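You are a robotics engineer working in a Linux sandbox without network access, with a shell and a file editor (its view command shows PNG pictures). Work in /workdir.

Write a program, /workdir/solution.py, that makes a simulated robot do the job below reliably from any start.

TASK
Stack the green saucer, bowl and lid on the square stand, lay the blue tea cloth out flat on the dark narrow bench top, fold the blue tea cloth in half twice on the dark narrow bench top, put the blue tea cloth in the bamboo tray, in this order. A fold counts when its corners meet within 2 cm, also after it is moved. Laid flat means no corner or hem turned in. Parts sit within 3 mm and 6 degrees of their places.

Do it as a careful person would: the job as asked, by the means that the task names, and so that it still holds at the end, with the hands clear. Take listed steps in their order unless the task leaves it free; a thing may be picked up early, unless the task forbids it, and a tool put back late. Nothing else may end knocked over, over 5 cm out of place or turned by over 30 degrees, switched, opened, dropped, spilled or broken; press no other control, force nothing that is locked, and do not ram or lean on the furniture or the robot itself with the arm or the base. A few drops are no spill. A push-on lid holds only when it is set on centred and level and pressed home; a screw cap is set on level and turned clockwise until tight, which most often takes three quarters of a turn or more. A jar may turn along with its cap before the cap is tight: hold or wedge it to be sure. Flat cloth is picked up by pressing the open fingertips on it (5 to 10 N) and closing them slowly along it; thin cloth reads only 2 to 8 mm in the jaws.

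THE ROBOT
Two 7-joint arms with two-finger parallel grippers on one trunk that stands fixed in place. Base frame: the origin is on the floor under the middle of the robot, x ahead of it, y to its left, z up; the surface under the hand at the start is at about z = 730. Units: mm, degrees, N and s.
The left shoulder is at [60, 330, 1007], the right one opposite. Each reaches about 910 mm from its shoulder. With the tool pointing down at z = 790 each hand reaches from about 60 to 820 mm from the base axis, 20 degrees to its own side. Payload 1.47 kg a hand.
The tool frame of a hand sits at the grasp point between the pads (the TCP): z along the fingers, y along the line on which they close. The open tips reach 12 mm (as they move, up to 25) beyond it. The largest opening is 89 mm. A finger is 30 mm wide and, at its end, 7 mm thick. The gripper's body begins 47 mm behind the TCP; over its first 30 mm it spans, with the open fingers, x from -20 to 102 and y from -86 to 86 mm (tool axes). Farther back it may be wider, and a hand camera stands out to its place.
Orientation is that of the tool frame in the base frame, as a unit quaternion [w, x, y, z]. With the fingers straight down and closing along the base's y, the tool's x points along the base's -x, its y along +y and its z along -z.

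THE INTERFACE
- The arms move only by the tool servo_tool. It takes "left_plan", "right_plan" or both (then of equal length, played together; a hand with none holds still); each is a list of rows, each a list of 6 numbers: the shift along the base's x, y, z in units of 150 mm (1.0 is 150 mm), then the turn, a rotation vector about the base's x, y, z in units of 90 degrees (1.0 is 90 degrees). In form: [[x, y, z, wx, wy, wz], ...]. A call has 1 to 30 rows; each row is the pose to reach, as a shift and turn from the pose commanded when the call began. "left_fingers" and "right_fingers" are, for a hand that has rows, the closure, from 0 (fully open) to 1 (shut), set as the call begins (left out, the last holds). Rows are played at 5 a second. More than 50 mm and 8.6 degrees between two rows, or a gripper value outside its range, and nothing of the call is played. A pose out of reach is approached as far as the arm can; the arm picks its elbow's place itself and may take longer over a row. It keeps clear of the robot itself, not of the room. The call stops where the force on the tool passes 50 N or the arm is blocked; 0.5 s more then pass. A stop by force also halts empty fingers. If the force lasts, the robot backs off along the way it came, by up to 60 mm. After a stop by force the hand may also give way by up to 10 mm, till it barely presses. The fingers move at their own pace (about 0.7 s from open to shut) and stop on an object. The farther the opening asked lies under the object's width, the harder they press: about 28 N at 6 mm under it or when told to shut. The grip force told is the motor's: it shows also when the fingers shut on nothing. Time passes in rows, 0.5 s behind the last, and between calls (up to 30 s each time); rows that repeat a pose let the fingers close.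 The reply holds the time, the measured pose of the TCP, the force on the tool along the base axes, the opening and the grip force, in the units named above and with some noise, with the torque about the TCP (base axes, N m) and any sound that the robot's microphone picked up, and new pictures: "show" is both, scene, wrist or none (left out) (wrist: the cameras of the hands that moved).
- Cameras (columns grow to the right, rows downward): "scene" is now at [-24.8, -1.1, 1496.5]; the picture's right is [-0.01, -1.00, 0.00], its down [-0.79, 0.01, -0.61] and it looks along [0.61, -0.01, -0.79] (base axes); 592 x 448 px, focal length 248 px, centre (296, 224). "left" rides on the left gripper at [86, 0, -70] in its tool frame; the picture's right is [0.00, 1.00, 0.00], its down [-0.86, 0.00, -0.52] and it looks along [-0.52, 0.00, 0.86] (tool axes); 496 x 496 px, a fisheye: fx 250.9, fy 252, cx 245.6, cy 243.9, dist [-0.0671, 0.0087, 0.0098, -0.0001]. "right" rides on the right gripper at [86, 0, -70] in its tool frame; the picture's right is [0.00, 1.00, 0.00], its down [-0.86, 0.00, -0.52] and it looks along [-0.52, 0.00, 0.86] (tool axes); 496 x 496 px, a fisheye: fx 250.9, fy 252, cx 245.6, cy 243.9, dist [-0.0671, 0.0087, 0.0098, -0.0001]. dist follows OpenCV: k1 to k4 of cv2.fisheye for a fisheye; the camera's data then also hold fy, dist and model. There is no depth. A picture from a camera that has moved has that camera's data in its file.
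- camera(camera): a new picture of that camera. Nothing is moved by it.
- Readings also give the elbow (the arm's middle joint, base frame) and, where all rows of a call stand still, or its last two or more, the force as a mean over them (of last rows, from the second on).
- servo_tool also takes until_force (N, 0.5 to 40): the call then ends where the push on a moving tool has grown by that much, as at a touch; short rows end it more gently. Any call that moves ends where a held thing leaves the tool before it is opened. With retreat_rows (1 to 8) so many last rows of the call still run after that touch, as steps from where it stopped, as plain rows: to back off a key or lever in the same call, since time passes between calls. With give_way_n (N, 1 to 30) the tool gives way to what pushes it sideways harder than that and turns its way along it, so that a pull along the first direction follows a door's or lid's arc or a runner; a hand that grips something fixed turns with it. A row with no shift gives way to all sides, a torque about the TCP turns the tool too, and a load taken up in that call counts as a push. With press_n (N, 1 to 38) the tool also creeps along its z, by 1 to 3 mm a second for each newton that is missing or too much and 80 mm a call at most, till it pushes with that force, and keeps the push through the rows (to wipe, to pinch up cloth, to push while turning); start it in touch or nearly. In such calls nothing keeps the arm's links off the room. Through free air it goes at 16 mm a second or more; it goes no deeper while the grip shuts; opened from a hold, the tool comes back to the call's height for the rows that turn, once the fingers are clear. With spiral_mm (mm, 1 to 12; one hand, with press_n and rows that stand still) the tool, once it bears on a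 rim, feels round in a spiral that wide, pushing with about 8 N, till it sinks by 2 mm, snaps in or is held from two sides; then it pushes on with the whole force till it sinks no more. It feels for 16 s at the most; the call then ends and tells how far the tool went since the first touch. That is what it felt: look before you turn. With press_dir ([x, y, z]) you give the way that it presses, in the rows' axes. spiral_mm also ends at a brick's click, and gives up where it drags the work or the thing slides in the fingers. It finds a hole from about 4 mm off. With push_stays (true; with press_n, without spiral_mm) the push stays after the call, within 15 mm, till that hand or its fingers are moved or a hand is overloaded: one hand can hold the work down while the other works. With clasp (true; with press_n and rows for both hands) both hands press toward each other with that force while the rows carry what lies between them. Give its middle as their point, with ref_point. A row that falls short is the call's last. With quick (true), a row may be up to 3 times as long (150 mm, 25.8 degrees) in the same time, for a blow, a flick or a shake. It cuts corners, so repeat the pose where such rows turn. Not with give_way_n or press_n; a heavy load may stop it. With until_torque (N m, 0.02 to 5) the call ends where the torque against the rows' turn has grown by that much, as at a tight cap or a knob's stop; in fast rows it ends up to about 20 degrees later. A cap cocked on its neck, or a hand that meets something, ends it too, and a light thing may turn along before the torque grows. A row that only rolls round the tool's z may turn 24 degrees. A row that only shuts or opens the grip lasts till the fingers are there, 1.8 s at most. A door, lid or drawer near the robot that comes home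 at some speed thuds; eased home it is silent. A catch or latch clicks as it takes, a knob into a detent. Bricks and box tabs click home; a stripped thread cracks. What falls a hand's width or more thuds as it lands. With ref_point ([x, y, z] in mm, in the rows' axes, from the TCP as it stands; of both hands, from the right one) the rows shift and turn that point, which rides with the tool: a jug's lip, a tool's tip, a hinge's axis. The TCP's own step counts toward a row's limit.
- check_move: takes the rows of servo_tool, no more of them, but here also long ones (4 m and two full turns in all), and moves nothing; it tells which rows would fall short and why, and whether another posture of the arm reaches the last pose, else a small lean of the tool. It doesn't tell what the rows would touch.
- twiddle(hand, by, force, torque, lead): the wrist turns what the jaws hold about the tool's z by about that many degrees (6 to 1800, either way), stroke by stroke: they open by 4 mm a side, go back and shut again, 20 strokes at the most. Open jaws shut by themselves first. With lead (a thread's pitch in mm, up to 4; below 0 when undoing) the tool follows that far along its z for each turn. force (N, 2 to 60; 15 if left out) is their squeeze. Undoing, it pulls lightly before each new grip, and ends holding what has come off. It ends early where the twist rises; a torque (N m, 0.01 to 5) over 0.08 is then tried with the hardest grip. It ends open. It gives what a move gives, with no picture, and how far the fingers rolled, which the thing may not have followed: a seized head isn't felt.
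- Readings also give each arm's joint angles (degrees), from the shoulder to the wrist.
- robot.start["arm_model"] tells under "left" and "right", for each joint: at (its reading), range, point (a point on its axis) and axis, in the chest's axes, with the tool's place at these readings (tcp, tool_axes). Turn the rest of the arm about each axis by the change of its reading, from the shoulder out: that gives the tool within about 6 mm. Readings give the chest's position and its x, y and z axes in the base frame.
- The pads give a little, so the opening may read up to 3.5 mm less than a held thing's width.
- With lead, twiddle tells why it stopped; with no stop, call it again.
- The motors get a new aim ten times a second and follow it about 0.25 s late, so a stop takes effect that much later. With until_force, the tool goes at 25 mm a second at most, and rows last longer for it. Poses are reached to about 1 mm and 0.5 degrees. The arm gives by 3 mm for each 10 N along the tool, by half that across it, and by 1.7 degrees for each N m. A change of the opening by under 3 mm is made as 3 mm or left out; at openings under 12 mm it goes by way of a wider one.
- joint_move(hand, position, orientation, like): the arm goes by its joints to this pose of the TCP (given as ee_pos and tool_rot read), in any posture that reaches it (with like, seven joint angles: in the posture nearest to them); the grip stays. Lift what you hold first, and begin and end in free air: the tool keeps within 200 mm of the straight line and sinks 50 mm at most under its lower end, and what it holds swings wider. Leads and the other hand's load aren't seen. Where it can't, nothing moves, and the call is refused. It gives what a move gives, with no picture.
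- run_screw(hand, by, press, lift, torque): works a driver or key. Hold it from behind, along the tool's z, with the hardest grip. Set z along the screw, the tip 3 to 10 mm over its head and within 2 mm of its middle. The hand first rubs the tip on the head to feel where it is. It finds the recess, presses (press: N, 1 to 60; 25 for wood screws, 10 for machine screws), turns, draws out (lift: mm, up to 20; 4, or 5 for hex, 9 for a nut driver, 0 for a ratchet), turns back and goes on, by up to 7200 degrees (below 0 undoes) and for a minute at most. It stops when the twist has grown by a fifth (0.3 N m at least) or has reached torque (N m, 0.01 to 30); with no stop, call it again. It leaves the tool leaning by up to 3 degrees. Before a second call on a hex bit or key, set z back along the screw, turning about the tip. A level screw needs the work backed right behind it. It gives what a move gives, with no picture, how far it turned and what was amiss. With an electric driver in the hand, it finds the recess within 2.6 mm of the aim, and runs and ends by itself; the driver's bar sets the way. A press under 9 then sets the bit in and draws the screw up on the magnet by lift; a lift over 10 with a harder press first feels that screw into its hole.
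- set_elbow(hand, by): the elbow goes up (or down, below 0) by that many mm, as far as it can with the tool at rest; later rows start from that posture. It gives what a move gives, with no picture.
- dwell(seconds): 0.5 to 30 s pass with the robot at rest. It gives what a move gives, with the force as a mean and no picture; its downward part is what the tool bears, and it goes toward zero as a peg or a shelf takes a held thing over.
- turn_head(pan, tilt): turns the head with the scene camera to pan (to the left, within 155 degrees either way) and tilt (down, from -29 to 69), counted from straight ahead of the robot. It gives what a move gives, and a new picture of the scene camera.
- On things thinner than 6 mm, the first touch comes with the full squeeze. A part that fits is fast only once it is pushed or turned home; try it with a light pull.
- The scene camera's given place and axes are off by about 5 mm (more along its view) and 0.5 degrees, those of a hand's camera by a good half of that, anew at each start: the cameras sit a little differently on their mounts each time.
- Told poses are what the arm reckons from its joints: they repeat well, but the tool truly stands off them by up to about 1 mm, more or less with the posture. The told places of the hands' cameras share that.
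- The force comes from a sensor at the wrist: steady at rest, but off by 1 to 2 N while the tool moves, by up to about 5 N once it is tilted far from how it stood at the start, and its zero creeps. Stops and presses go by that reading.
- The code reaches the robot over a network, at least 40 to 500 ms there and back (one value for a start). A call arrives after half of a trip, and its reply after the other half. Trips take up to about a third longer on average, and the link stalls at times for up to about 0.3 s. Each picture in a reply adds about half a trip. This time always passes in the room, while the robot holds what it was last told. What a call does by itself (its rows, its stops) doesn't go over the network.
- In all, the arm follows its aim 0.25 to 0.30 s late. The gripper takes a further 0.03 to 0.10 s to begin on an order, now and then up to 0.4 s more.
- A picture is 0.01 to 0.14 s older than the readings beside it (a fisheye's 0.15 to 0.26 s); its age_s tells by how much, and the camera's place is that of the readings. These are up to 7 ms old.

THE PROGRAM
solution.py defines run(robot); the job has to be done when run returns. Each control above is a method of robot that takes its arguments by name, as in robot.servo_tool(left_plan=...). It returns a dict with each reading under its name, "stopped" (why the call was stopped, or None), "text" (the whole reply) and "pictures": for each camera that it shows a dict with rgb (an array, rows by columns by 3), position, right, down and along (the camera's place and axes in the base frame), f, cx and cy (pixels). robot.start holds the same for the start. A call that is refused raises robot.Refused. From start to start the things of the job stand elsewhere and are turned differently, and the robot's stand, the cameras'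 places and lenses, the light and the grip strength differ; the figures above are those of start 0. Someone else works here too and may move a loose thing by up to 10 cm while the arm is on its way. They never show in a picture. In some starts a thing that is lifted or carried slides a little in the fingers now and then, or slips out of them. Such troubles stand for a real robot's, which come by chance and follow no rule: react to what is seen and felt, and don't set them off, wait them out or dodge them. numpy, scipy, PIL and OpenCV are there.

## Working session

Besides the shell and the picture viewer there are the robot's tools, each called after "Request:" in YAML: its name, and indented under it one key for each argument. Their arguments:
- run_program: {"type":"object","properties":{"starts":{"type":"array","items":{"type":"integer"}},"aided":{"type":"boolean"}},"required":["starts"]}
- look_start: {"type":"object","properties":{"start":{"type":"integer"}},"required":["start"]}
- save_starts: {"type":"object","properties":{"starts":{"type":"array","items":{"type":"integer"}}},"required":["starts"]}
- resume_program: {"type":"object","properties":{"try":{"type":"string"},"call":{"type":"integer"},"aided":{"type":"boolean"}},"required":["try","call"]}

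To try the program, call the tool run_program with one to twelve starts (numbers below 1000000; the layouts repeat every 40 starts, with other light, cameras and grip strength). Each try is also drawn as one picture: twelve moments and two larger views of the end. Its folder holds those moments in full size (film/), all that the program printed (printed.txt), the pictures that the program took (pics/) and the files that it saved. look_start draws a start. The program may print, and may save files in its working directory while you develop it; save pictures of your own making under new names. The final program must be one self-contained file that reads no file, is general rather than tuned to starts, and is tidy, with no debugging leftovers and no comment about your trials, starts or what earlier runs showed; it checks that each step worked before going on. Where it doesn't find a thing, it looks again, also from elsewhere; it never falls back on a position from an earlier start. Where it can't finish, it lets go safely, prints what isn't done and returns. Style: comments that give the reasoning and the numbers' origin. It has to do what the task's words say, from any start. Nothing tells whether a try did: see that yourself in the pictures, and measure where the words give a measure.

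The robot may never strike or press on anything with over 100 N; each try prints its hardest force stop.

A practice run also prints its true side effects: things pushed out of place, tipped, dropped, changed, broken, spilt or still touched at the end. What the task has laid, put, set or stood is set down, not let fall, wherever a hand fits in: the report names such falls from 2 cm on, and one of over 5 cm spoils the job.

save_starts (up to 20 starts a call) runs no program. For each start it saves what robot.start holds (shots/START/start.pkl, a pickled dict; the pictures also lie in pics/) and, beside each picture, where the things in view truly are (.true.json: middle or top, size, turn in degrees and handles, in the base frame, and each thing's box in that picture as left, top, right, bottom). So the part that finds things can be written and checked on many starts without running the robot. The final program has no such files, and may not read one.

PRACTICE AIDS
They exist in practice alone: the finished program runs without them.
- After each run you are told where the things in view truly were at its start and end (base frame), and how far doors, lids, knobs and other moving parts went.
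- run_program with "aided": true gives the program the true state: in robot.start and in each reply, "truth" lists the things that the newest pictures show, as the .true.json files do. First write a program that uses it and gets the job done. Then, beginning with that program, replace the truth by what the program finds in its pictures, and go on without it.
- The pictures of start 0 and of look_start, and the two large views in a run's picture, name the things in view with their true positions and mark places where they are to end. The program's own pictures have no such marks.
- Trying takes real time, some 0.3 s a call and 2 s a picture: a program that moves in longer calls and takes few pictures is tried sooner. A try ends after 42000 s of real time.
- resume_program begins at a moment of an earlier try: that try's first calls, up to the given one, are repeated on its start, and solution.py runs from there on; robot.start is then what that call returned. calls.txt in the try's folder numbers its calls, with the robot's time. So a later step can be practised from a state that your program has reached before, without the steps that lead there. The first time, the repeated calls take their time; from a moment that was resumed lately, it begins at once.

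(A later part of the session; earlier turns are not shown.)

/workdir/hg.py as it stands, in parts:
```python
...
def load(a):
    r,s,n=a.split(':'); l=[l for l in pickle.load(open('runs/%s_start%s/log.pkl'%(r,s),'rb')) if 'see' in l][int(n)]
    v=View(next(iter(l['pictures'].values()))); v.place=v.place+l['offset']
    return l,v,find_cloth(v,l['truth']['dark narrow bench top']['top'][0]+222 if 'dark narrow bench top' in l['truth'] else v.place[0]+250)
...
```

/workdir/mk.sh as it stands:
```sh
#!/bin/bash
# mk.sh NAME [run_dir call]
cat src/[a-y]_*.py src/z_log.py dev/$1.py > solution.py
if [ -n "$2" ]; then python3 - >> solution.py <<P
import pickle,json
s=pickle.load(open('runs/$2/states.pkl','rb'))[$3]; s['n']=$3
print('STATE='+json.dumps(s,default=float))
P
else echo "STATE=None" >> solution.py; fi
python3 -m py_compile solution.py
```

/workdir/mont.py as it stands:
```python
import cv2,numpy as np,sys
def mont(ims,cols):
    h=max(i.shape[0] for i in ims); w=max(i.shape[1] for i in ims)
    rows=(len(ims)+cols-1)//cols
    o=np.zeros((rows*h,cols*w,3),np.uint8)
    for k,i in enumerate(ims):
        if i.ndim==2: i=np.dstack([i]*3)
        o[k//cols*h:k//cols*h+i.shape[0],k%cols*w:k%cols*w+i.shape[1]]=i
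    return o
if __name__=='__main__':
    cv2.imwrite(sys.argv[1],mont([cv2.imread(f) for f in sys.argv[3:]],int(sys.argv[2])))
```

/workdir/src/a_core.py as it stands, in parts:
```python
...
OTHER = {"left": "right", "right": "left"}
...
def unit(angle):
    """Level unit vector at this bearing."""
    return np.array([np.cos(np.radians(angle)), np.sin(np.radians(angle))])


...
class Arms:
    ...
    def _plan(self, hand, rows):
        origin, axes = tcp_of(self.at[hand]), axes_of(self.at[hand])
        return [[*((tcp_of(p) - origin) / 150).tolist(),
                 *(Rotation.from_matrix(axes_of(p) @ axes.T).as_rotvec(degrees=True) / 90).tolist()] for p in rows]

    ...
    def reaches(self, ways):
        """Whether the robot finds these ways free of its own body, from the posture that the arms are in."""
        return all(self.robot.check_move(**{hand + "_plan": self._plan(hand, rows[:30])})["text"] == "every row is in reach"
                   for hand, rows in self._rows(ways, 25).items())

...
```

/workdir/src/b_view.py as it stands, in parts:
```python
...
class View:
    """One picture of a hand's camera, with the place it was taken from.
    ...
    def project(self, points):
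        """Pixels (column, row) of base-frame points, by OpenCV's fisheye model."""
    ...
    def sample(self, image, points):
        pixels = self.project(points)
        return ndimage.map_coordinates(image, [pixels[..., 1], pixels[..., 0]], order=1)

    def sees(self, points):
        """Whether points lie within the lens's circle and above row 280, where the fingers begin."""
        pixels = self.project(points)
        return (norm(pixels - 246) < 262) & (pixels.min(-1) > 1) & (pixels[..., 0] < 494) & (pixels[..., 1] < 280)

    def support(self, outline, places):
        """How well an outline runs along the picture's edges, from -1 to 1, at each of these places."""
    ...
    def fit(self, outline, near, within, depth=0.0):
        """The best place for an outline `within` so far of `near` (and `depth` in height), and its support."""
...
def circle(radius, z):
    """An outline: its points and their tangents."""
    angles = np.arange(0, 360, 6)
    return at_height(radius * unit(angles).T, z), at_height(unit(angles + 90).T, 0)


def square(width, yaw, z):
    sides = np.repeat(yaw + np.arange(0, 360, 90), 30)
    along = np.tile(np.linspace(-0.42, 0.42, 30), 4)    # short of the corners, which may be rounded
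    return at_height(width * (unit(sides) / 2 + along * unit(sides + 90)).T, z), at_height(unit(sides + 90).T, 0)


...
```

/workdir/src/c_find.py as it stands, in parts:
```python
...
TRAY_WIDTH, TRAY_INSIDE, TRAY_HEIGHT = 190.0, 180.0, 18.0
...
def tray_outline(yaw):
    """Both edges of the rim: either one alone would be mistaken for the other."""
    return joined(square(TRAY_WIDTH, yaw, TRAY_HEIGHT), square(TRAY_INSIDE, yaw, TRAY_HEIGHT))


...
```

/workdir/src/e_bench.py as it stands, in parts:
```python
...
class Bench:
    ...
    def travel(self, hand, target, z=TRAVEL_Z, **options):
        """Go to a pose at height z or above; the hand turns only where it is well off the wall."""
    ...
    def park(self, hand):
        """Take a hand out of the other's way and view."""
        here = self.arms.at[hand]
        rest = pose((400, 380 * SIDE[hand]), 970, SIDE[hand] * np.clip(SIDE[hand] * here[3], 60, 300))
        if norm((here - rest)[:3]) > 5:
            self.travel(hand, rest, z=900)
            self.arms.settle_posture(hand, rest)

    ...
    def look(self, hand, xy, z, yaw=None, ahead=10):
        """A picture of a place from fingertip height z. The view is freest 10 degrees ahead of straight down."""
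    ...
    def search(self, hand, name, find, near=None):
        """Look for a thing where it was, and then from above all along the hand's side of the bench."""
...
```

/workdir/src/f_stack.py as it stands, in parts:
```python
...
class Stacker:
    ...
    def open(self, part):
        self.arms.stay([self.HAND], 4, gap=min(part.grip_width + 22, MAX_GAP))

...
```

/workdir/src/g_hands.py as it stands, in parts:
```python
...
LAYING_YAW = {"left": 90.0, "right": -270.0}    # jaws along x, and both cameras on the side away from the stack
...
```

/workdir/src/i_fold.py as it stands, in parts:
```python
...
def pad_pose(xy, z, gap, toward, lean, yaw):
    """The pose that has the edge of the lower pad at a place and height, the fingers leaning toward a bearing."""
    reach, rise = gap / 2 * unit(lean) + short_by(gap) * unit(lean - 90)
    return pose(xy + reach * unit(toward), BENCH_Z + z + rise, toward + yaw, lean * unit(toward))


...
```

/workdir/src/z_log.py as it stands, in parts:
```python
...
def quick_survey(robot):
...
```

View /workdir/v/a.png

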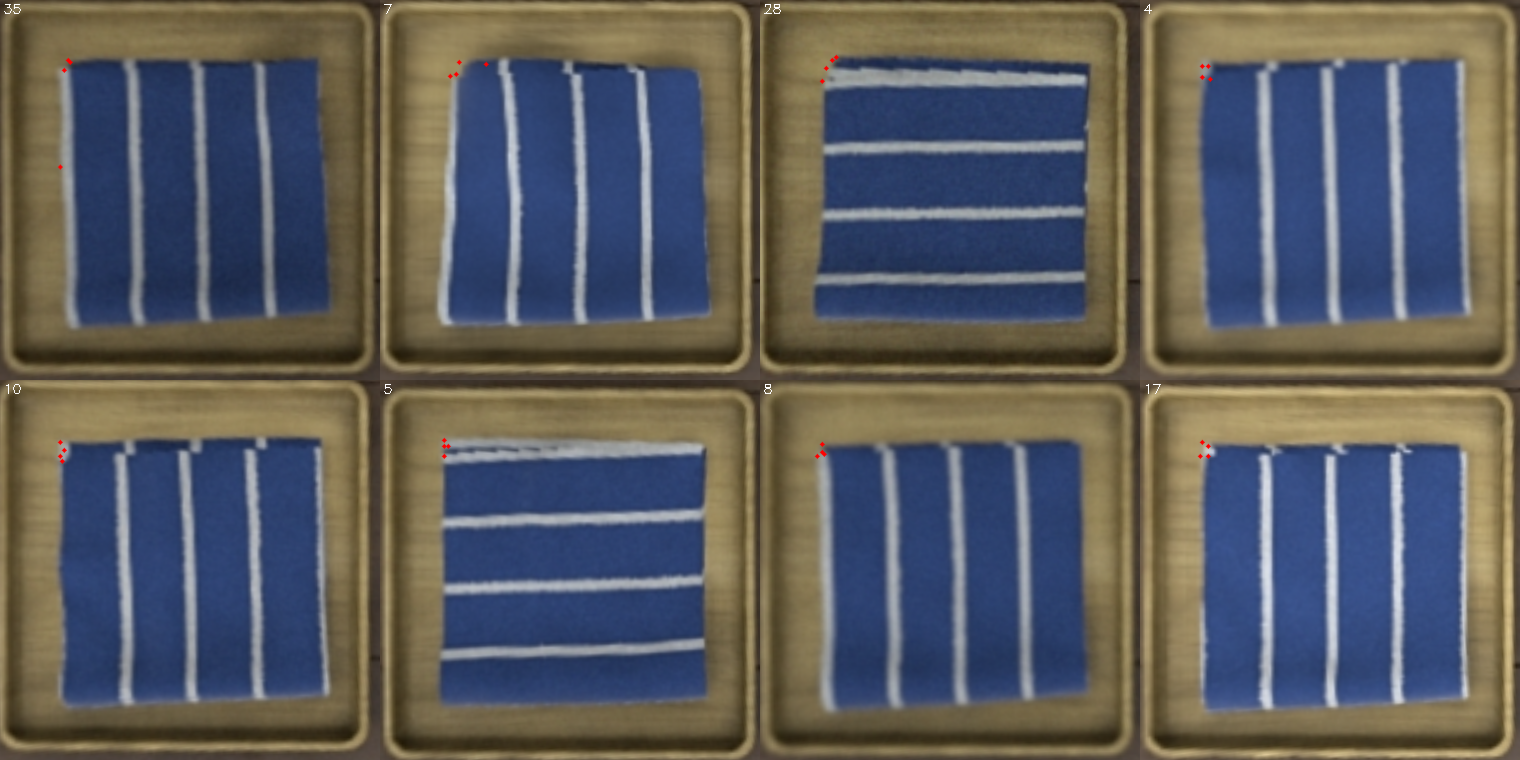

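```bash
cd /workdir && cat > dev/p2.py <<'E'
def run(robot):
    robot,B=quick_survey(robot); A=B.arms; e=B.edge; wide=86
    for hand,yaws,ys in(('right',(-90,-270),(-15,45,90)),('left',(90,270),(-15,-60))):
        B.park(OTHER[hand])
        for yaw in yaws:
            for y in ys:
                B.park(hand); B.look(hand,(e+60,y),940,LAYING_YAW[hand])
                near=np.array([e-20,y])
                at=lambda along,z,lean,gap=0: pad_pose(near+along*unit(0),z,gap,0,lean,yaw)
                t=B.travel(hand,at(-15,60,8,wide),z=820,gap=wide); o=[]
                for elbow in(0,-60):
                    if elbow:
                        try: A.readings.update(robot.set_elbow(hand=hand,by=elbow))
                        except robot.Refused as r: o.append('ref')
                    best=None
                    for lean in range(6,26,2):
                        slope,below=np.tan(np.radians(lean)),max(5-wide*unit(lean)[1],-22)
                        stops=[(-9-50*slope,60),(-9,10),(-12+(10-below)*slope,below)]
                        if A.reaches({hand:[at(a,z,lean,wide) for a,z in stops]+[at(28,18,lean,wide),at(28,18,lean),at(28,28,lean)]}): best=lean
                        else: break
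                    o.append('%s %s'%(best,np.round(A.readings[hand+'_joint angles'])))
                print(hand,yaw,y,t,*o)
E
./mk.sh p2
```

```text
(no output)
```

Request:
run_program:
  starts: [3]
  aided: true

```text
start 3: the program ran to its end; ended at 243 s after 113 calls; force stops 0; side effects: none; picture: runs/077_start3/film.png
truly, at the start (base frame, mm): square brewing stand middle [500.0, 213.0, 737.0], turned 87.0 degrees; green saucer middle [555.0, 359.0, 739.0], turned -66.0 degrees; brewing bowl middle [322.0, 198.0, 753.0], turned 87.0 degrees; brewing bowl lid middle [343.0, 411.0, 743.0], turned 29.0 degrees; blue tea cloth middle [510.0, 43.0, 748.0], its own corners [[496.0, -15.0, 731.0], [488.0, 99.0, 731.0], [565.0, 133.0, 731.0], [536.0, -85.0, 731.0]], 32% lying open; dark narrow bench top top [424.0, -265.0, 730.0], turned -90.0 degrees; cloth tray top [400.0, -255.0, 735.0], turned -90.0 degrees; bamboo tray middle [400.0, -255.0, 739.0], turned -90.0 degrees
truly, at the end (base frame, mm): square brewing stand middle [500.0, 213.0, 737.0], turned 87.0 degrees; green saucer middle [555.0, 359.0, 739.0], turned -66.0 degrees; brewing bowl middle [322.0, 198.0, 753.0], turned 87.0 degrees; brewing bowl lid middle [343.0, 411.0, 743.0], turned 29.0 degrees; blue tea cloth middle [510.0, 43.0, 748.0], its own corners [[496.0, -15.0, 731.0], [488.0, 99.0, 731.0], [565.0, 133.0, 731.0], [536.0, -85.0, 731.0]], 32% lying open; dark narrow bench top top [424.0, -265.0, 730.0], turned -90.0 degrees; cloth tray top [400.0, -255.0, 735.0], turned -90.0 degrees; upper lantern storey middle [310.0, -455.0, 750.0], turned -90.0 degrees; large lantern roof middle [435.0, -500.0, 753.0], turned -90.0 degrees; finished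 pagoda lantern middle [577.0, -530.0, 869.0], turned -90.0 degrees; bamboo tray middle [400.0, -255.0, 739.0], turned -90.0 degrees; lantern floor middle [310.0, -555.0, 745.0], turned -90.0 degrees; lantern plinth middle [439.0, -680.0, 748.0], turned -90.0 degrees; frog finial middle [300.0, -670.0, 746.0], turned -90.0 degrees
right -90 -15 None None [ 46.  -8.  22. 156.  -9.  28. -14.] None [ -8. -36.  83. 153.  48.  40. -55.]
right -90 45 None None [ 30.   4.  41. 144. -19.  32.  -3.] None [-13.  37.  86. 140. -61.  54.  26.]
right -90 90 None None [ 24.  15.  49. 134. -31.  38.   7.] None [ -1.  42.  79. 131. -62.  58.  27.]
right -270 -15 None None [  7. -16.  66. 156.  14.  29. 150.] None [ -8. -39.  84. 153.  50.  42. 124.]
right -270 45 None None [ 44.   3.  27. 144. -16.  32. 174.] None [155.  19. -81. 144.  21.  32. 148.]
right -270 90 None None [ 71.  10.   2. 135. -14.  34. 175.] None [149.  37. -75. 133.  43.  43. 134.]
left 90 -15 None None [ 50.  -2.  20. 150. -14.  30.  -9.] None [-15. -37.  90. 147.  48.  41. -54.]
left 90 -60 None None [ 54.   5.  18. 142. -17.  32.  -4.] None [ -9.  37.  83. 137. -60.  54.  26.]
left 270 -15 None None [ 21.  -4.  49. 150.  -9.  29. 168.] None [-14. -35.  90. 148.  46.  40. 128.]
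left 270 -60 None None [ 57.   5.  14. 141. -16.  32. 175.] None [155.  34. -80. 139.  42.  40. 133.]
```

```bash
cd /workdir && cat > dev/p2.py <<'E'
def run(robot):
    robot,B=quick_survey(robot); A=B.arms; e=B.edge; wide=86
    for hand,yaws,ys in(('right',(-90,-270),(-15,45,90)),('left',(90,270),(-15,-60))):
        B.park(OTHER[hand])
        for yaw in yaws:
            for y in ys:
                B.park(hand)
                near=np.array([e-20,y])
                at=lambda along,z,lean,gap=0: pad_pose(near+along*unit(0),z,gap,0,lean,yaw)
                t=B.travel(hand,at(30,60,0,wide),z=820,gap=wide); o=[]
                for lean in (0,6,10,14,18):
                    xs=np.arange(30,-40,-4.)
                    r=[]
                    for z in (40,-12):
                        txt=robot.check_move(**{hand+'_plan':A._plan(hand,[at(30,z,lean,wide)]+[at(a,z,lean,wide) for a in xs])})['text']
                        m=re.findall(r'row (\d+)',txt); r.append('-' if not m else '%.0f'%xs[max(int(m[0])-2,0)])
                        if m and not SEEN: SEEN.append(1); print(txt[:400])
                    o.append('%d:%s'%(lean,'/'.join(r)))
                print(hand,yaw,y,t,*o,np.round(A.readings[hand+'_joint angles']))
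import re
SEEN=[]
E
./mk.sh p2
```

```text
(no output)
```

Request:
run_program:
  starts: [3]
  aided: true

```text
start 3: the program ran to its end; ended at 169 s after 157 calls; force stops 0; side effects: none; picture: runs/078_start3/film.png
truly, at the start (base frame, mm): square brewing stand middle [500.0, 213.0, 737.0], turned 87.0 degrees; green saucer middle [555.0, 359.0, 739.0], turned -66.0 degrees; brewing bowl middle [322.0, 198.0, 753.0], turned 87.0 degrees; brewing bowl lid middle [343.0, 411.0, 743.0], turned 29.0 degrees; blue tea cloth middle [510.0, 43.0, 748.0], its own corners [[496.0, -15.0, 731.0], [488.0, 99.0, 731.0], [565.0, 133.0, 731.0], [536.0, -85.0, 731.0]], 32% lying open; dark narrow bench top top [424.0, -265.0, 730.0], turned -90.0 degrees; cloth tray top [400.0, -255.0, 735.0], turned -90.0 degrees; bamboo tray middle [400.0, -255.0, 739.0], turned -90.0 degrees
truly, at the end (base frame, mm): square brewing stand middle [500.0, 213.0, 737.0], turned 87.0 degrees; green saucer middle [555.0, 359.0, 739.0], turned -66.0 degrees; brewing bowl middle [322.0, 198.0, 753.0], turned 87.0 degrees; brewing bowl lid middle [343.0, 411.0, 743.0], turned 29.0 degrees; blue tea cloth middle [510.0, 43.0, 748.0], its own corners [[496.0, -15.0, 731.0], [488.0, 99.0, 731.0], [565.0, 133.0, 731.0], [536.0, -85.0, 731.0]], 32% lying open; dark narrow bench top top [424.0, -265.0, 730.0], turned -90.0 degrees; cloth tray top [400.0, -255.0, 735.0], turned -90.0 degrees; bamboo tray middle [400.0, -255.0, 739.0], turned -90.0 degrees; upper lantern storey middle [310.0, -455.0, 750.0], turned -90.0 degrees; large lantern roof middle [435.0, -500.0, 753.0], turned -90.0 degrees; finished pagoda lantern middle [577.0, -530.0, 869.0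], turned -90.0 degrees; lantern floor middle [310.0, -555.0, 745.0], turned -90.0 degrees; lantern plinth middle [439.0, -680.0, 748.0], turned -90.0 degrees; frog finial middle [300.0, -670.0, 746.0], turned -90.0 degrees
right hand would fall short: row 11, 12, 13, 14, 15, 16, 17, 18, 19 (row 11: the arm would meet the robot's body; short by 5.0 mm and 0.0 degrees; no clear posture reaches the last pose from here)
right -90 -15 None 0:-/-6 6:-/-2 10:-/-2 14:-/2 18:-/2 [ 60.  -1.  -2. 150.   1.  32. -32.]
right -90 45 None 0:-/-6 6:-/-2 10:-/-2 14:-/2 18:-/2 [ 56.   7.   7. 139.  -2.  34. -26.]
right -90 90 None 0:-/-6 6:-/-2 10:-/-2 14:-/2 18:-/2 [ 58.  14.   7. 130.  -2.  37. -23.]
right -270 -15 None 0:-/-6 6:-/-2 10:-/-2 14:-/2 18:-/2 [ 12.  -2.  47. 150.   2.  32. 147.]
right -270 45 None 0:-/-6 6:-/-2 10:-/-2 14:-/2 18:-/2 [ 24.  10.  38. 139. -10.  34. 160.]
right -270 90 None 0:-/-6 6:-/-2 10:-/-2 14:-/2 18:-/2 [ 29.  17.  36. 130. -16.  38. 167.]
left 90 -15 None 0:-/-6 6:-/-2 10:-/-2 14:-/2 18:-/2 [ 55.   3.   6. 144.  -1.  32. -28.]
left 90 -60 None 0:-/-6 6:-/-2 10:-/-2 14:-/2 18:-/2 [ 58.  10.   6. 136.  -2.  35. -24.]
left 270 -15 None 0:-/-6 6:-/-2 10:-/-2 14:-/2 18:-/2 [ 17.   5.  43. 144.  -7.  33. 156.]
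left 270 -60 None 0:-/-6 6:-/-2 10:-/-2 14:-/2 18:-/2 [ 27.  12.  36. 136. -12.  35. 163.]
```

```bash
cd /workdir && cat > dev/p2.py <<'E'
def run(robot):
    robot,B=quick_survey(robot); A=B.arms; e=B.edge; wide=86; hand='right'; B.park('left'); print('edge',e)
    for yaw,y,wide in((-90,-15,86),(-270,-15,86),(-270,45,86),(-270,45,50),(-270,45,0)):
        B.park(hand)
        near=np.array([e,y])
        at=lambda along,z,lean,gap=0: pad_pose(near+along*unit(0),z,gap,0,lean,yaw)
        t=B.travel(hand,at(30,60,0,wide),z=820,gap=wide); print(yaw,y,wide)
        for lean in (14,20,24,28):
            xs=np.arange(20,-60,-3.); r=[]
            for z in (60,30,15,8,3,-2,-7,-14,-22):
                txt=robot.check_move(**{hand+'_plan':A._plan(hand,[at(20,z,lean,wide)]+[at(a,z,lean,wide) for a in xs])})['text']
                m=re.findall(r'row (\d+)',txt); r.append('%d:'%z+('-' if not m else '%.0f'%xs[max(int(m[0])-2,0)]))
            print('  lean',lean,*r)
import re
E
./mk.sh p2
```

```text
(no output)
```

Request:
run_program:
  starts: [3]
  aided: true

```text
start 3: the program ran to its end; ended at 136 s after 221 calls; force stops 0; side effects: none; picture: runs/079_start3/film.png
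truly, at the start (base frame, mm): square brewing stand middle [500.0, 213.0, 737.0], turned 87.0 degrees; green saucer middle [555.0, 359.0, 739.0], turned -66.0 degrees; brewing bowl middle [322.0, 198.0, 753.0], turned 87.0 degrees; brewing bowl lid middle [343.0, 411.0, 743.0], turned 29.0 degrees; blue tea cloth middle [510.0, 43.0, 748.0], its own corners [[496.0, -15.0, 731.0], [488.0, 99.0, 731.0], [565.0, 133.0, 731.0], [536.0, -85.0, 731.0]], 32% lying open; dark narrow bench top top [424.0, -265.0, 730.0], turned -90.0 degrees; cloth tray top [400.0, -255.0, 735.0], turned -90.0 degrees; bamboo tray middle [400.0, -255.0, 739.0], turned -90.0 degrees
truly, at the end (base frame, mm): square brewing stand middle [500.0, 213.0, 737.0], turned 87.0 degrees; green saucer middle [555.0, 359.0, 739.0], turned -66.0 degrees; brewing bowl middle [322.0, 198.0, 753.0], turned 87.0 degrees; brewing bowl lid middle [343.0, 411.0, 743.0], turned 29.0 degrees; blue tea cloth middle [510.0, 43.0, 748.0], its own corners [[496.0, -15.0, 731.0], [488.0, 99.0, 731.0], [565.0, 133.0, 731.0], [536.0, -85.0, 731.0]], 32% lying open; bamboo tray middle [400.0, -255.0, 739.0], turned -90.0 degrees; lotus bud middle [327.0, 712.0, 796.0], turned -90.0 degrees; small pink petal middle [258.0, 731.0, 769.0], turned 0.0 degrees; small pink petal middle [188.0, 697.0, 769.0], turned 0.0 degrees
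edge 199.0
-90 -15 86
  lean 14 60:- 30:- 15:-37 8:-25 3:-22 -2:-22 -7:-22 -14:-19 -22:-16
  lean 20 60:- 30:- 15:-34 8:-25 3:-22 -2:-19 -7:-19 -14:-16 -22:-10
  lean 24 60:- 30:- 15:-34 8:-22 3:-22 -2:-19 -7:-16 -14:-13 -22:-1
  lean 28 60:- 30:- 15:-34 8:-22 3:-19 -2:-16 -7:-13 -14:-10 -22:11
-270 -15 86
  lean 14 60:- 30:- 15:- 8:-25 3:-22 -2:-22 -7:-19 -14:-19 -22:-16
  lean 20 60:- 30:- 15:-34 8:-22 3:-22 -2:-19 -7:-19 -14:-16 -22:-10
  lean 24 60:- 30:- 15:-34 8:-22 3:-19 -2:-19 -7:-16 -14:-13 -22:-1
  lean 28 60:- 30:- 15:-34 8:-22 3:-19 -2:-16 -7:-13 -14:-10 -22:11
-270 45 86
  lean 14 60:- 30:- 15:-37 8:-25 3:-22 -2:-22 -7:-19 -14:-19 -22:-16
  lean 20 60:- 30:- 15:-34 8:-22 3:-22 -2:-19 -7:-19 -14:-16 -22:-10
  lean 24 60:- 30:- 15:-34 8:-22 3:-19 -2:-19 -7:-16 -14:-13 -22:-1
  lean 28 60:- 30:- 15:-34 8:-22 3:-19 -2:-16 -7:-13 -14:-10 -22:11
-270 45 50
  lean 14 60:- 30:- 15:-37 8:-25 3:-22 -2:-22 -7:-22 -14:-19 -22:-16
  lean 20 60:- 30:- 15:-34 8:-25 3:-22 -2:-19 -7:-19 -14:-16 -22:-10
  lean 24 60:-52 30:- 15:-34 8:-22 3:-22 -2:-19 -7:-16 -14:-13 -22:-1
  lean 28 60:-46 30:- 15:-34 8:-22 3:-19 -2:-16 -7:-13 -14:-10 -22:11
-270 45 0
  lean 14 60:-55 30:- 15:- 8:-25 3:-22 -2:-22 -7:-22 -14:-19 -22:-16
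  lean 20 60:-49 30:- 15:- 8:-25 3:-22 -2:-19 -7:-19 -14:-16 -22:-10
  lean 24 60:-43 30:- 15:-37 8:-22 3:-22 -2:-19 -7:-16 -14:-13 -22:17
  lean 28 60:-37 30:- 15:-34 8:-22 3:-19 -2:-16 -7:-13 -14:-10 -22:20
```

```bash
cd /workdir && python3 - <<'E'
import pickle,cv2,numpy as np,re
from mont import mont
exec(''.join(open(f).read() for f in sorted(__import__('glob').glob('src/[a-d]_*.py'))))
ims=[]
for s in (35,7,28,4,10,5):
    n=int(re.search(r'#(\d+) in ',open('runs/076_start%d/dev.txt'%s).read())[1])+1
    l=[l for l in pickle.load(open('runs/076_start%d/log.pkl'%s,'rb')) if l['n']==n][0]
    st=pickle.load(open('runs/076_start%d/states.pkl'%s,'rb'))[n]
    v=View(l['pictures']['right'],st['offset']['right']); place,yaw=np.array(st['tray'][0]),st['tray'][1]
    im=v.rgb[...,::-1].clip(0,255).astype(np.uint8).copy()
    pts,tan=tray_outline(yaw); seen=v.sees(pts+place)
    for p,k in zip(v.project(pts+place),seen): cv2.circle(im,tuple(int(x) for x in p),1,(0,0,255) if k else (255,255,0),-1)
    print(s,seen.reshape(2,4,30).sum(-1)[0],[round(float(v.support((pts[seen],tan[seen]),place+d)),2) for d in([0,0,0],[20,0,0],[0,20,0],[0,-20,0])],v.fit((pts[seen],tan[seen]),place,8)[0]-place)
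    ims.append(im)
cv2.imwrite('v/a.png',mont(ims,3))
E
```

```text
35 [30 26  0  9] [0.64, 0.3, 0.31, 0.46] [-0.0756485  -1.34857254  0.        ]
7 [26  0 10 30] [0.7, 0.33, 0.33, 0.47] [-0.03663044 -0.98372526  0.        ]
28 [27  0 10 30] [0.64, 0.27, 0.32, 0.43] [-0.12881603 -1.35143118  0.        ]
4 [26  0  9 30] [0.55, 0.24, 0.29, 0.4] [-0.80312433 -2.73878942  0.        ]
10 [26  0 10 30] [0.65, 0.3, 0.32, 0.46] [-0.20706406 -1.37302361  0.        ]
5 [26  0  9 30] [0.61, 0.28, 0.32, 0.41] [ 0.45923901 -2.1569767   0.        ]
```

View /workdir/v/a.png

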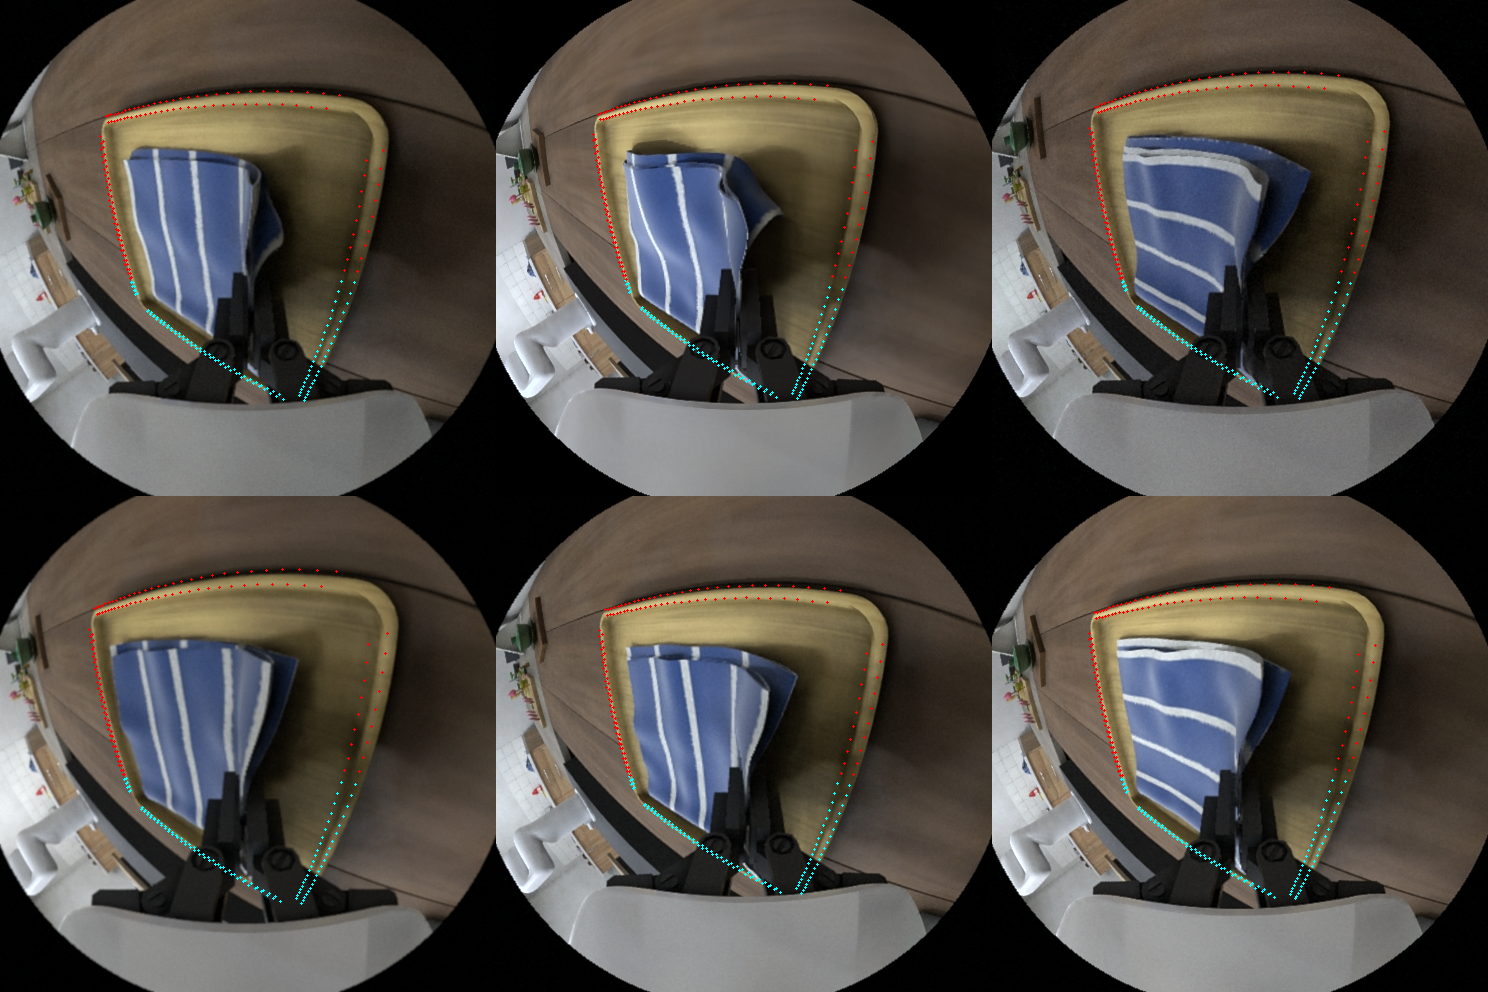

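```bash
cd /workdir && python3 - <<'E'
import pickle,cv2,numpy as np,re
exec(''.join(open(f).read() for f in sorted(__import__('glob').glob('src/[a-d]_*.py'))))
for s in (35,7,28,4,10,5,8,17,21):
    n=int(re.search(r'#(\d+) in ',open('runs/076_start%d/dev.txt'%s).read())[1])+1
    l=[l for l in pickle.load(open('runs/076_start%d/log.pkl'%s,'rb')) if l['n']==n][0]
    st=pickle.load(open('runs/076_start%d/states.pkl'%s,'rb'))[n]
    v=View(l['pictures']['right'],st['offset']['right']); place,yaw=np.array(st['tray'][0]),st['tray'][1]
    pts,tan=tray_outline(yaw)
    def f(d): return min(v.fit((pts[k],tan[k]),place+d,5)[1] for k in (pts[:,:2]>TRAY_INSIDE/2-5).T)
    print(s,'%.2f'%f(np.zeros(3)),'|',*['%.2f'%max(f(np.array([*(r*unit(a)),0])) for a in range(0,360,45)) for r in (10,15,20,30,45,60,80,100)])
E
```

```text
35 0.69 | 0.69 0.69 0.69 0.52 0.59 0.57 0.48 0.41
7 0.72 | 0.72 0.72 0.72 0.60 0.47 0.37 0.37 0.33
28 0.71 | 0.71 0.71 0.71 0.54 0.43 0.41 0.15 0.33
4 0.71 | 0.71 0.71 0.70 0.68 0.64 0.50 0.50 0.41
10 0.71 | 0.71 0.71 0.71 0.58 0.56 0.49 0.50 0.42
5 0.71 | 0.71 0.70 0.61 0.55 0.49 0.48 0.32 0.17
8 0.66 | 0.66 0.66 0.66 0.57 0.59 0.57 0.48 0.38
17 0.71 | 0.71 0.71 0.71 0.60 0.59 0.49 0.49 0.41
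21 0.72 | 0.72 0.72 0.71 0.64 0.64 0.51 0.50 0.41
```

```bash
cd /workdir && python3 - <<'E'
import pickle,cv2,numpy as np,re
exec(''.join(open(f).read() for f in sorted(__import__('glob').glob('src/[a-d]_*.py'))))
for s in (35,7,28,4,10,5,8,17,21):
    n=int(re.search(r'#(\d+) in ',open('runs/076_start%d/dev.txt'%s).read())[1])+1
    l=[l for l in pickle.load(open('runs/076_start%d/log.pkl'%s,'rb')) if l['n']==n][0]
    st=pickle.load(open('runs/076_start%d/states.pkl'%s,'rb'))[n]
    v=View(l['pictures']['right'],st['offset']['right']); place,yaw=np.array(st['tray'][0]),st['tray'][1]
    def f(d):
        inner,outer=(square(TRAY_WIDTH+m,yaw,TRAY_HEIGHT)[0] for m in(-20,20))
        y=lambda p: v.sample(v.light-2*v.blue,p+place+d)
        c=y(inner)-y(outer)
        return min(np.percentile(c[k],25) for k in (outer[:,:2]>TRAY_WIDTH/2).T)
    print(s,'%.2f'%f(np.zeros(3)),'| 5: %.2f'%min(f(np.array([*(5*unit(a)),0])) for a in range(0,360,45)),*['%.2f'%max(f(np.array([*(r*unit(a)),0])) for a in range(0,360,45)) for r in (10,15,20,30,45,60,80,100)])
E
```

```text
35 0.59 | 5: 0.45 0.58 0.24 -0.04 0.01 -0.04 0.00 0.00 0.00
7 0.52 | 5: 0.38 0.50 0.24 -0.03 -0.03 -0.02 0.00 0.00 0.00
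28 0.52 | 5: 0.36 0.49 0.22 -0.04 -0.04 -0.00 0.14 0.00 0.00
4 0.42 | 5: 0.34 0.40 0.06 -0.05 -0.02 0.00 0.00 0.00 0.00
10 0.51 | 5: 0.37 0.55 0.34 -0.03 -0.03 -0.02 0.00 0.00 0.00
5 0.57 | 5: 0.44 0.44 -0.01 -0.02 -0.03 -0.01 0.00 0.00 0.00
8 0.55 | 5: 0.38 0.53 0.29 -0.01 0.06 -0.02 0.00 0.00 0.00
17 0.49 | 5: 0.30 0.59 0.39 -0.03 -0.04 -0.02 0.00 0.00 0.00
21 0.49 | 5: 0.39 0.46 0.13 -0.06 -0.05 -0.01 0.00 0.00 0.00
```

```bash
cd /workdir && grep -h 'see .*SPREAD' runs/07[3-6]_*/dev.txt | sed -E 's/.*top([0-9]+) .*SPREAD ([0-9.]+) \| (.*)/\2 top\1 \3/' | awk '$4>130 && $5>125' | sort -n | awk '{printf "%s | ", $0; if (NR%3==0) print ""}'
```

```text
5.2 top12 d 142 142 w 145 140 dent 3.8 | 6.2 top11 d 145 141 w 144 142 dent 4.3 | 6.3 top11 d 143 144 w 146 142 dent 3.6 | 
6.4 top11 d 145 143 w 144 139 dent 3.4 | 6.4 top18 d 144 141 w 141 141 dent 3.9 | 6.6 top11 d 143 139 w 143 140 dent 4.2 | 
6.7 top17 d 143 137 w 142 138 dent 3.9 | 7.0 top18 d 143 142 w 142 144 dent 3.9 | 7.3 top12 d 137 143 w 146 142 dent 3.5 | 
7.3 top12 d 141 144 w 137 140 dent 3.7 | 7.3 top17 d 142 143 w 146 142 dent 3.7 | 7.6 top12 d 136 142 w 145 141 dent 4.2 | 
7.9 top13 d 143 144 w 145 141 dent 4.4 | 8.1 top20 d 141 138 w 142 139 dent 3.1 | 8.5 top11 d 146 143 w 145 140 dent 4.0 | 
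8.6 top17 d 143 140 w 142 140 dent 4.8 | 8.6 top19 d 139 140 w 144 139 dent 3.4 | 8.9 top19 d 140 140 w 147 140 dent 4.3 | 
9.5 top15 d 146 147 w 144 140 dent 3.7 | 9.5 top15 d 147 142 w 144 143 dent 5.7 | 9.5 top19 d 139 139 w 145 139 dent 2.6 | 
9.7 top18 d 143 137 w 142 141 dent 4.3 | 10.0 top17 d 143 138 w 143 138 dent 4.7 | 10.0 top24 d 141 146 w 145 143 dent 3.5 | 
10.1 top19 d 142 139 w 142 140 dent 2.9 | 10.2 top14 d 141 146 w 145 145 dent 3.9 | 10.7 top12 d 146 140 w 144 140 dent 3.3 | 
10.8 top13 d 146 143 w 146 145 dent 4.9 | 11.0 top13 d 142 142 w 147 138 dent 4.8 | 11.1 top16 d 146 149 w 148 141 dent 4.2 | 
11.1 top17 d 147 150 w 149 142 dent 3.7 | 12.4 top13 d 144 145 w 145 140 dent 4.4 | 12.4 top14 d 144 146 w 145 139 dent 3.1 | 
12.5 top26 d 146 134 w 145 134 dent 7.5 | 12.7 top13 d 146 144 w 145 142 dent 3.6 | 12.7 top26 d 146 135 w 145 134 dent 7.6 | 
12.8 top19 d 143 138 w 142 141 dent 4.2 | 13.7 top26 d 145 134 w 145 134 dent 7.7 | 13.7 top26 d 146 134 w 145 135 dent 8.0 | 
13.7 top26 d 146 135 w 145 134 dent 7.8 | 13.9 top26 d 144 135 w 145 134 dent 7.0 | 14.0 top16 d 146 147 w 145 143 dent 4.7 | 
14.0 top26 d 146 141 w 138 143 dent 4.9 | 14.2 top20 d 142 136 w 143 138 dent 4.0 | 14.3 top17 d 144 142 w 146 140 dent 3.2 | 
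14.8 top13 d 148 145 w 145 144 dent 3.9 | 14.8 top21 d 142 140 w 143 140 dent 6.3 | 15.4 top26 d 145 135 w 146 133 dent 6.8 | 
15.7 top19 d 144 138 w 141 140 dent 8.3 | 16.3 top19 d 145 142 w 143 140 dent 6.3 | 16.3 top22 d 143 143 w 144 139 dent 3.7 | 
16.4 top20 d 146 145 w 149 139 dent 3.8 | 17.1 top21 d 144 140 w 139 151 dent 8.0 | 18.1 top19 d 140 147 w 144 140 dent 5.0 | 
18.2 top18 d 147 144 w 151 141 dent 4.8 | 18.6 top15 d 143 145 w 145 140 dent 3.8 | 19.1 top16 d 138 149 w 142 142 dent 6.6 | 
19.1 top18 d 145 143 w 149 140 dent 4.3 | 21.0 top17 d 141 148 w 146 145 dent 3.8 | 21.1 top26 d 145 134 w 146 132 dent 7.4 | 
21.2 top17 d 149 148 w 152 141 dent 3.4 | 22.2 top17 d 148 148 w 151 140 dent 3.2 | 25.1 top17 d 147 149 w 150 140 dent 3.5 | 
25.1 top18 d 147 150 w 152 141 dent 3.8 | 26.6 top31 d 148 138 w 149 141 dent 9.9 | 38.6 top31 d 152 148 w 145 153 dent 11.5 | 
56.1 top32 d 144 135 w 141 138 dent 5.5 | 83.4 top55 d 131 159 w 110 136 dent 15.5 | 90.6 top40 d 134 126 w 167 196 dent 20.6 | 
91.4 top40 d 135 126 w 165 200 dent 20.4 | 97.0 top62 d 145 176 w 119 128 dent 19.4 | 
```

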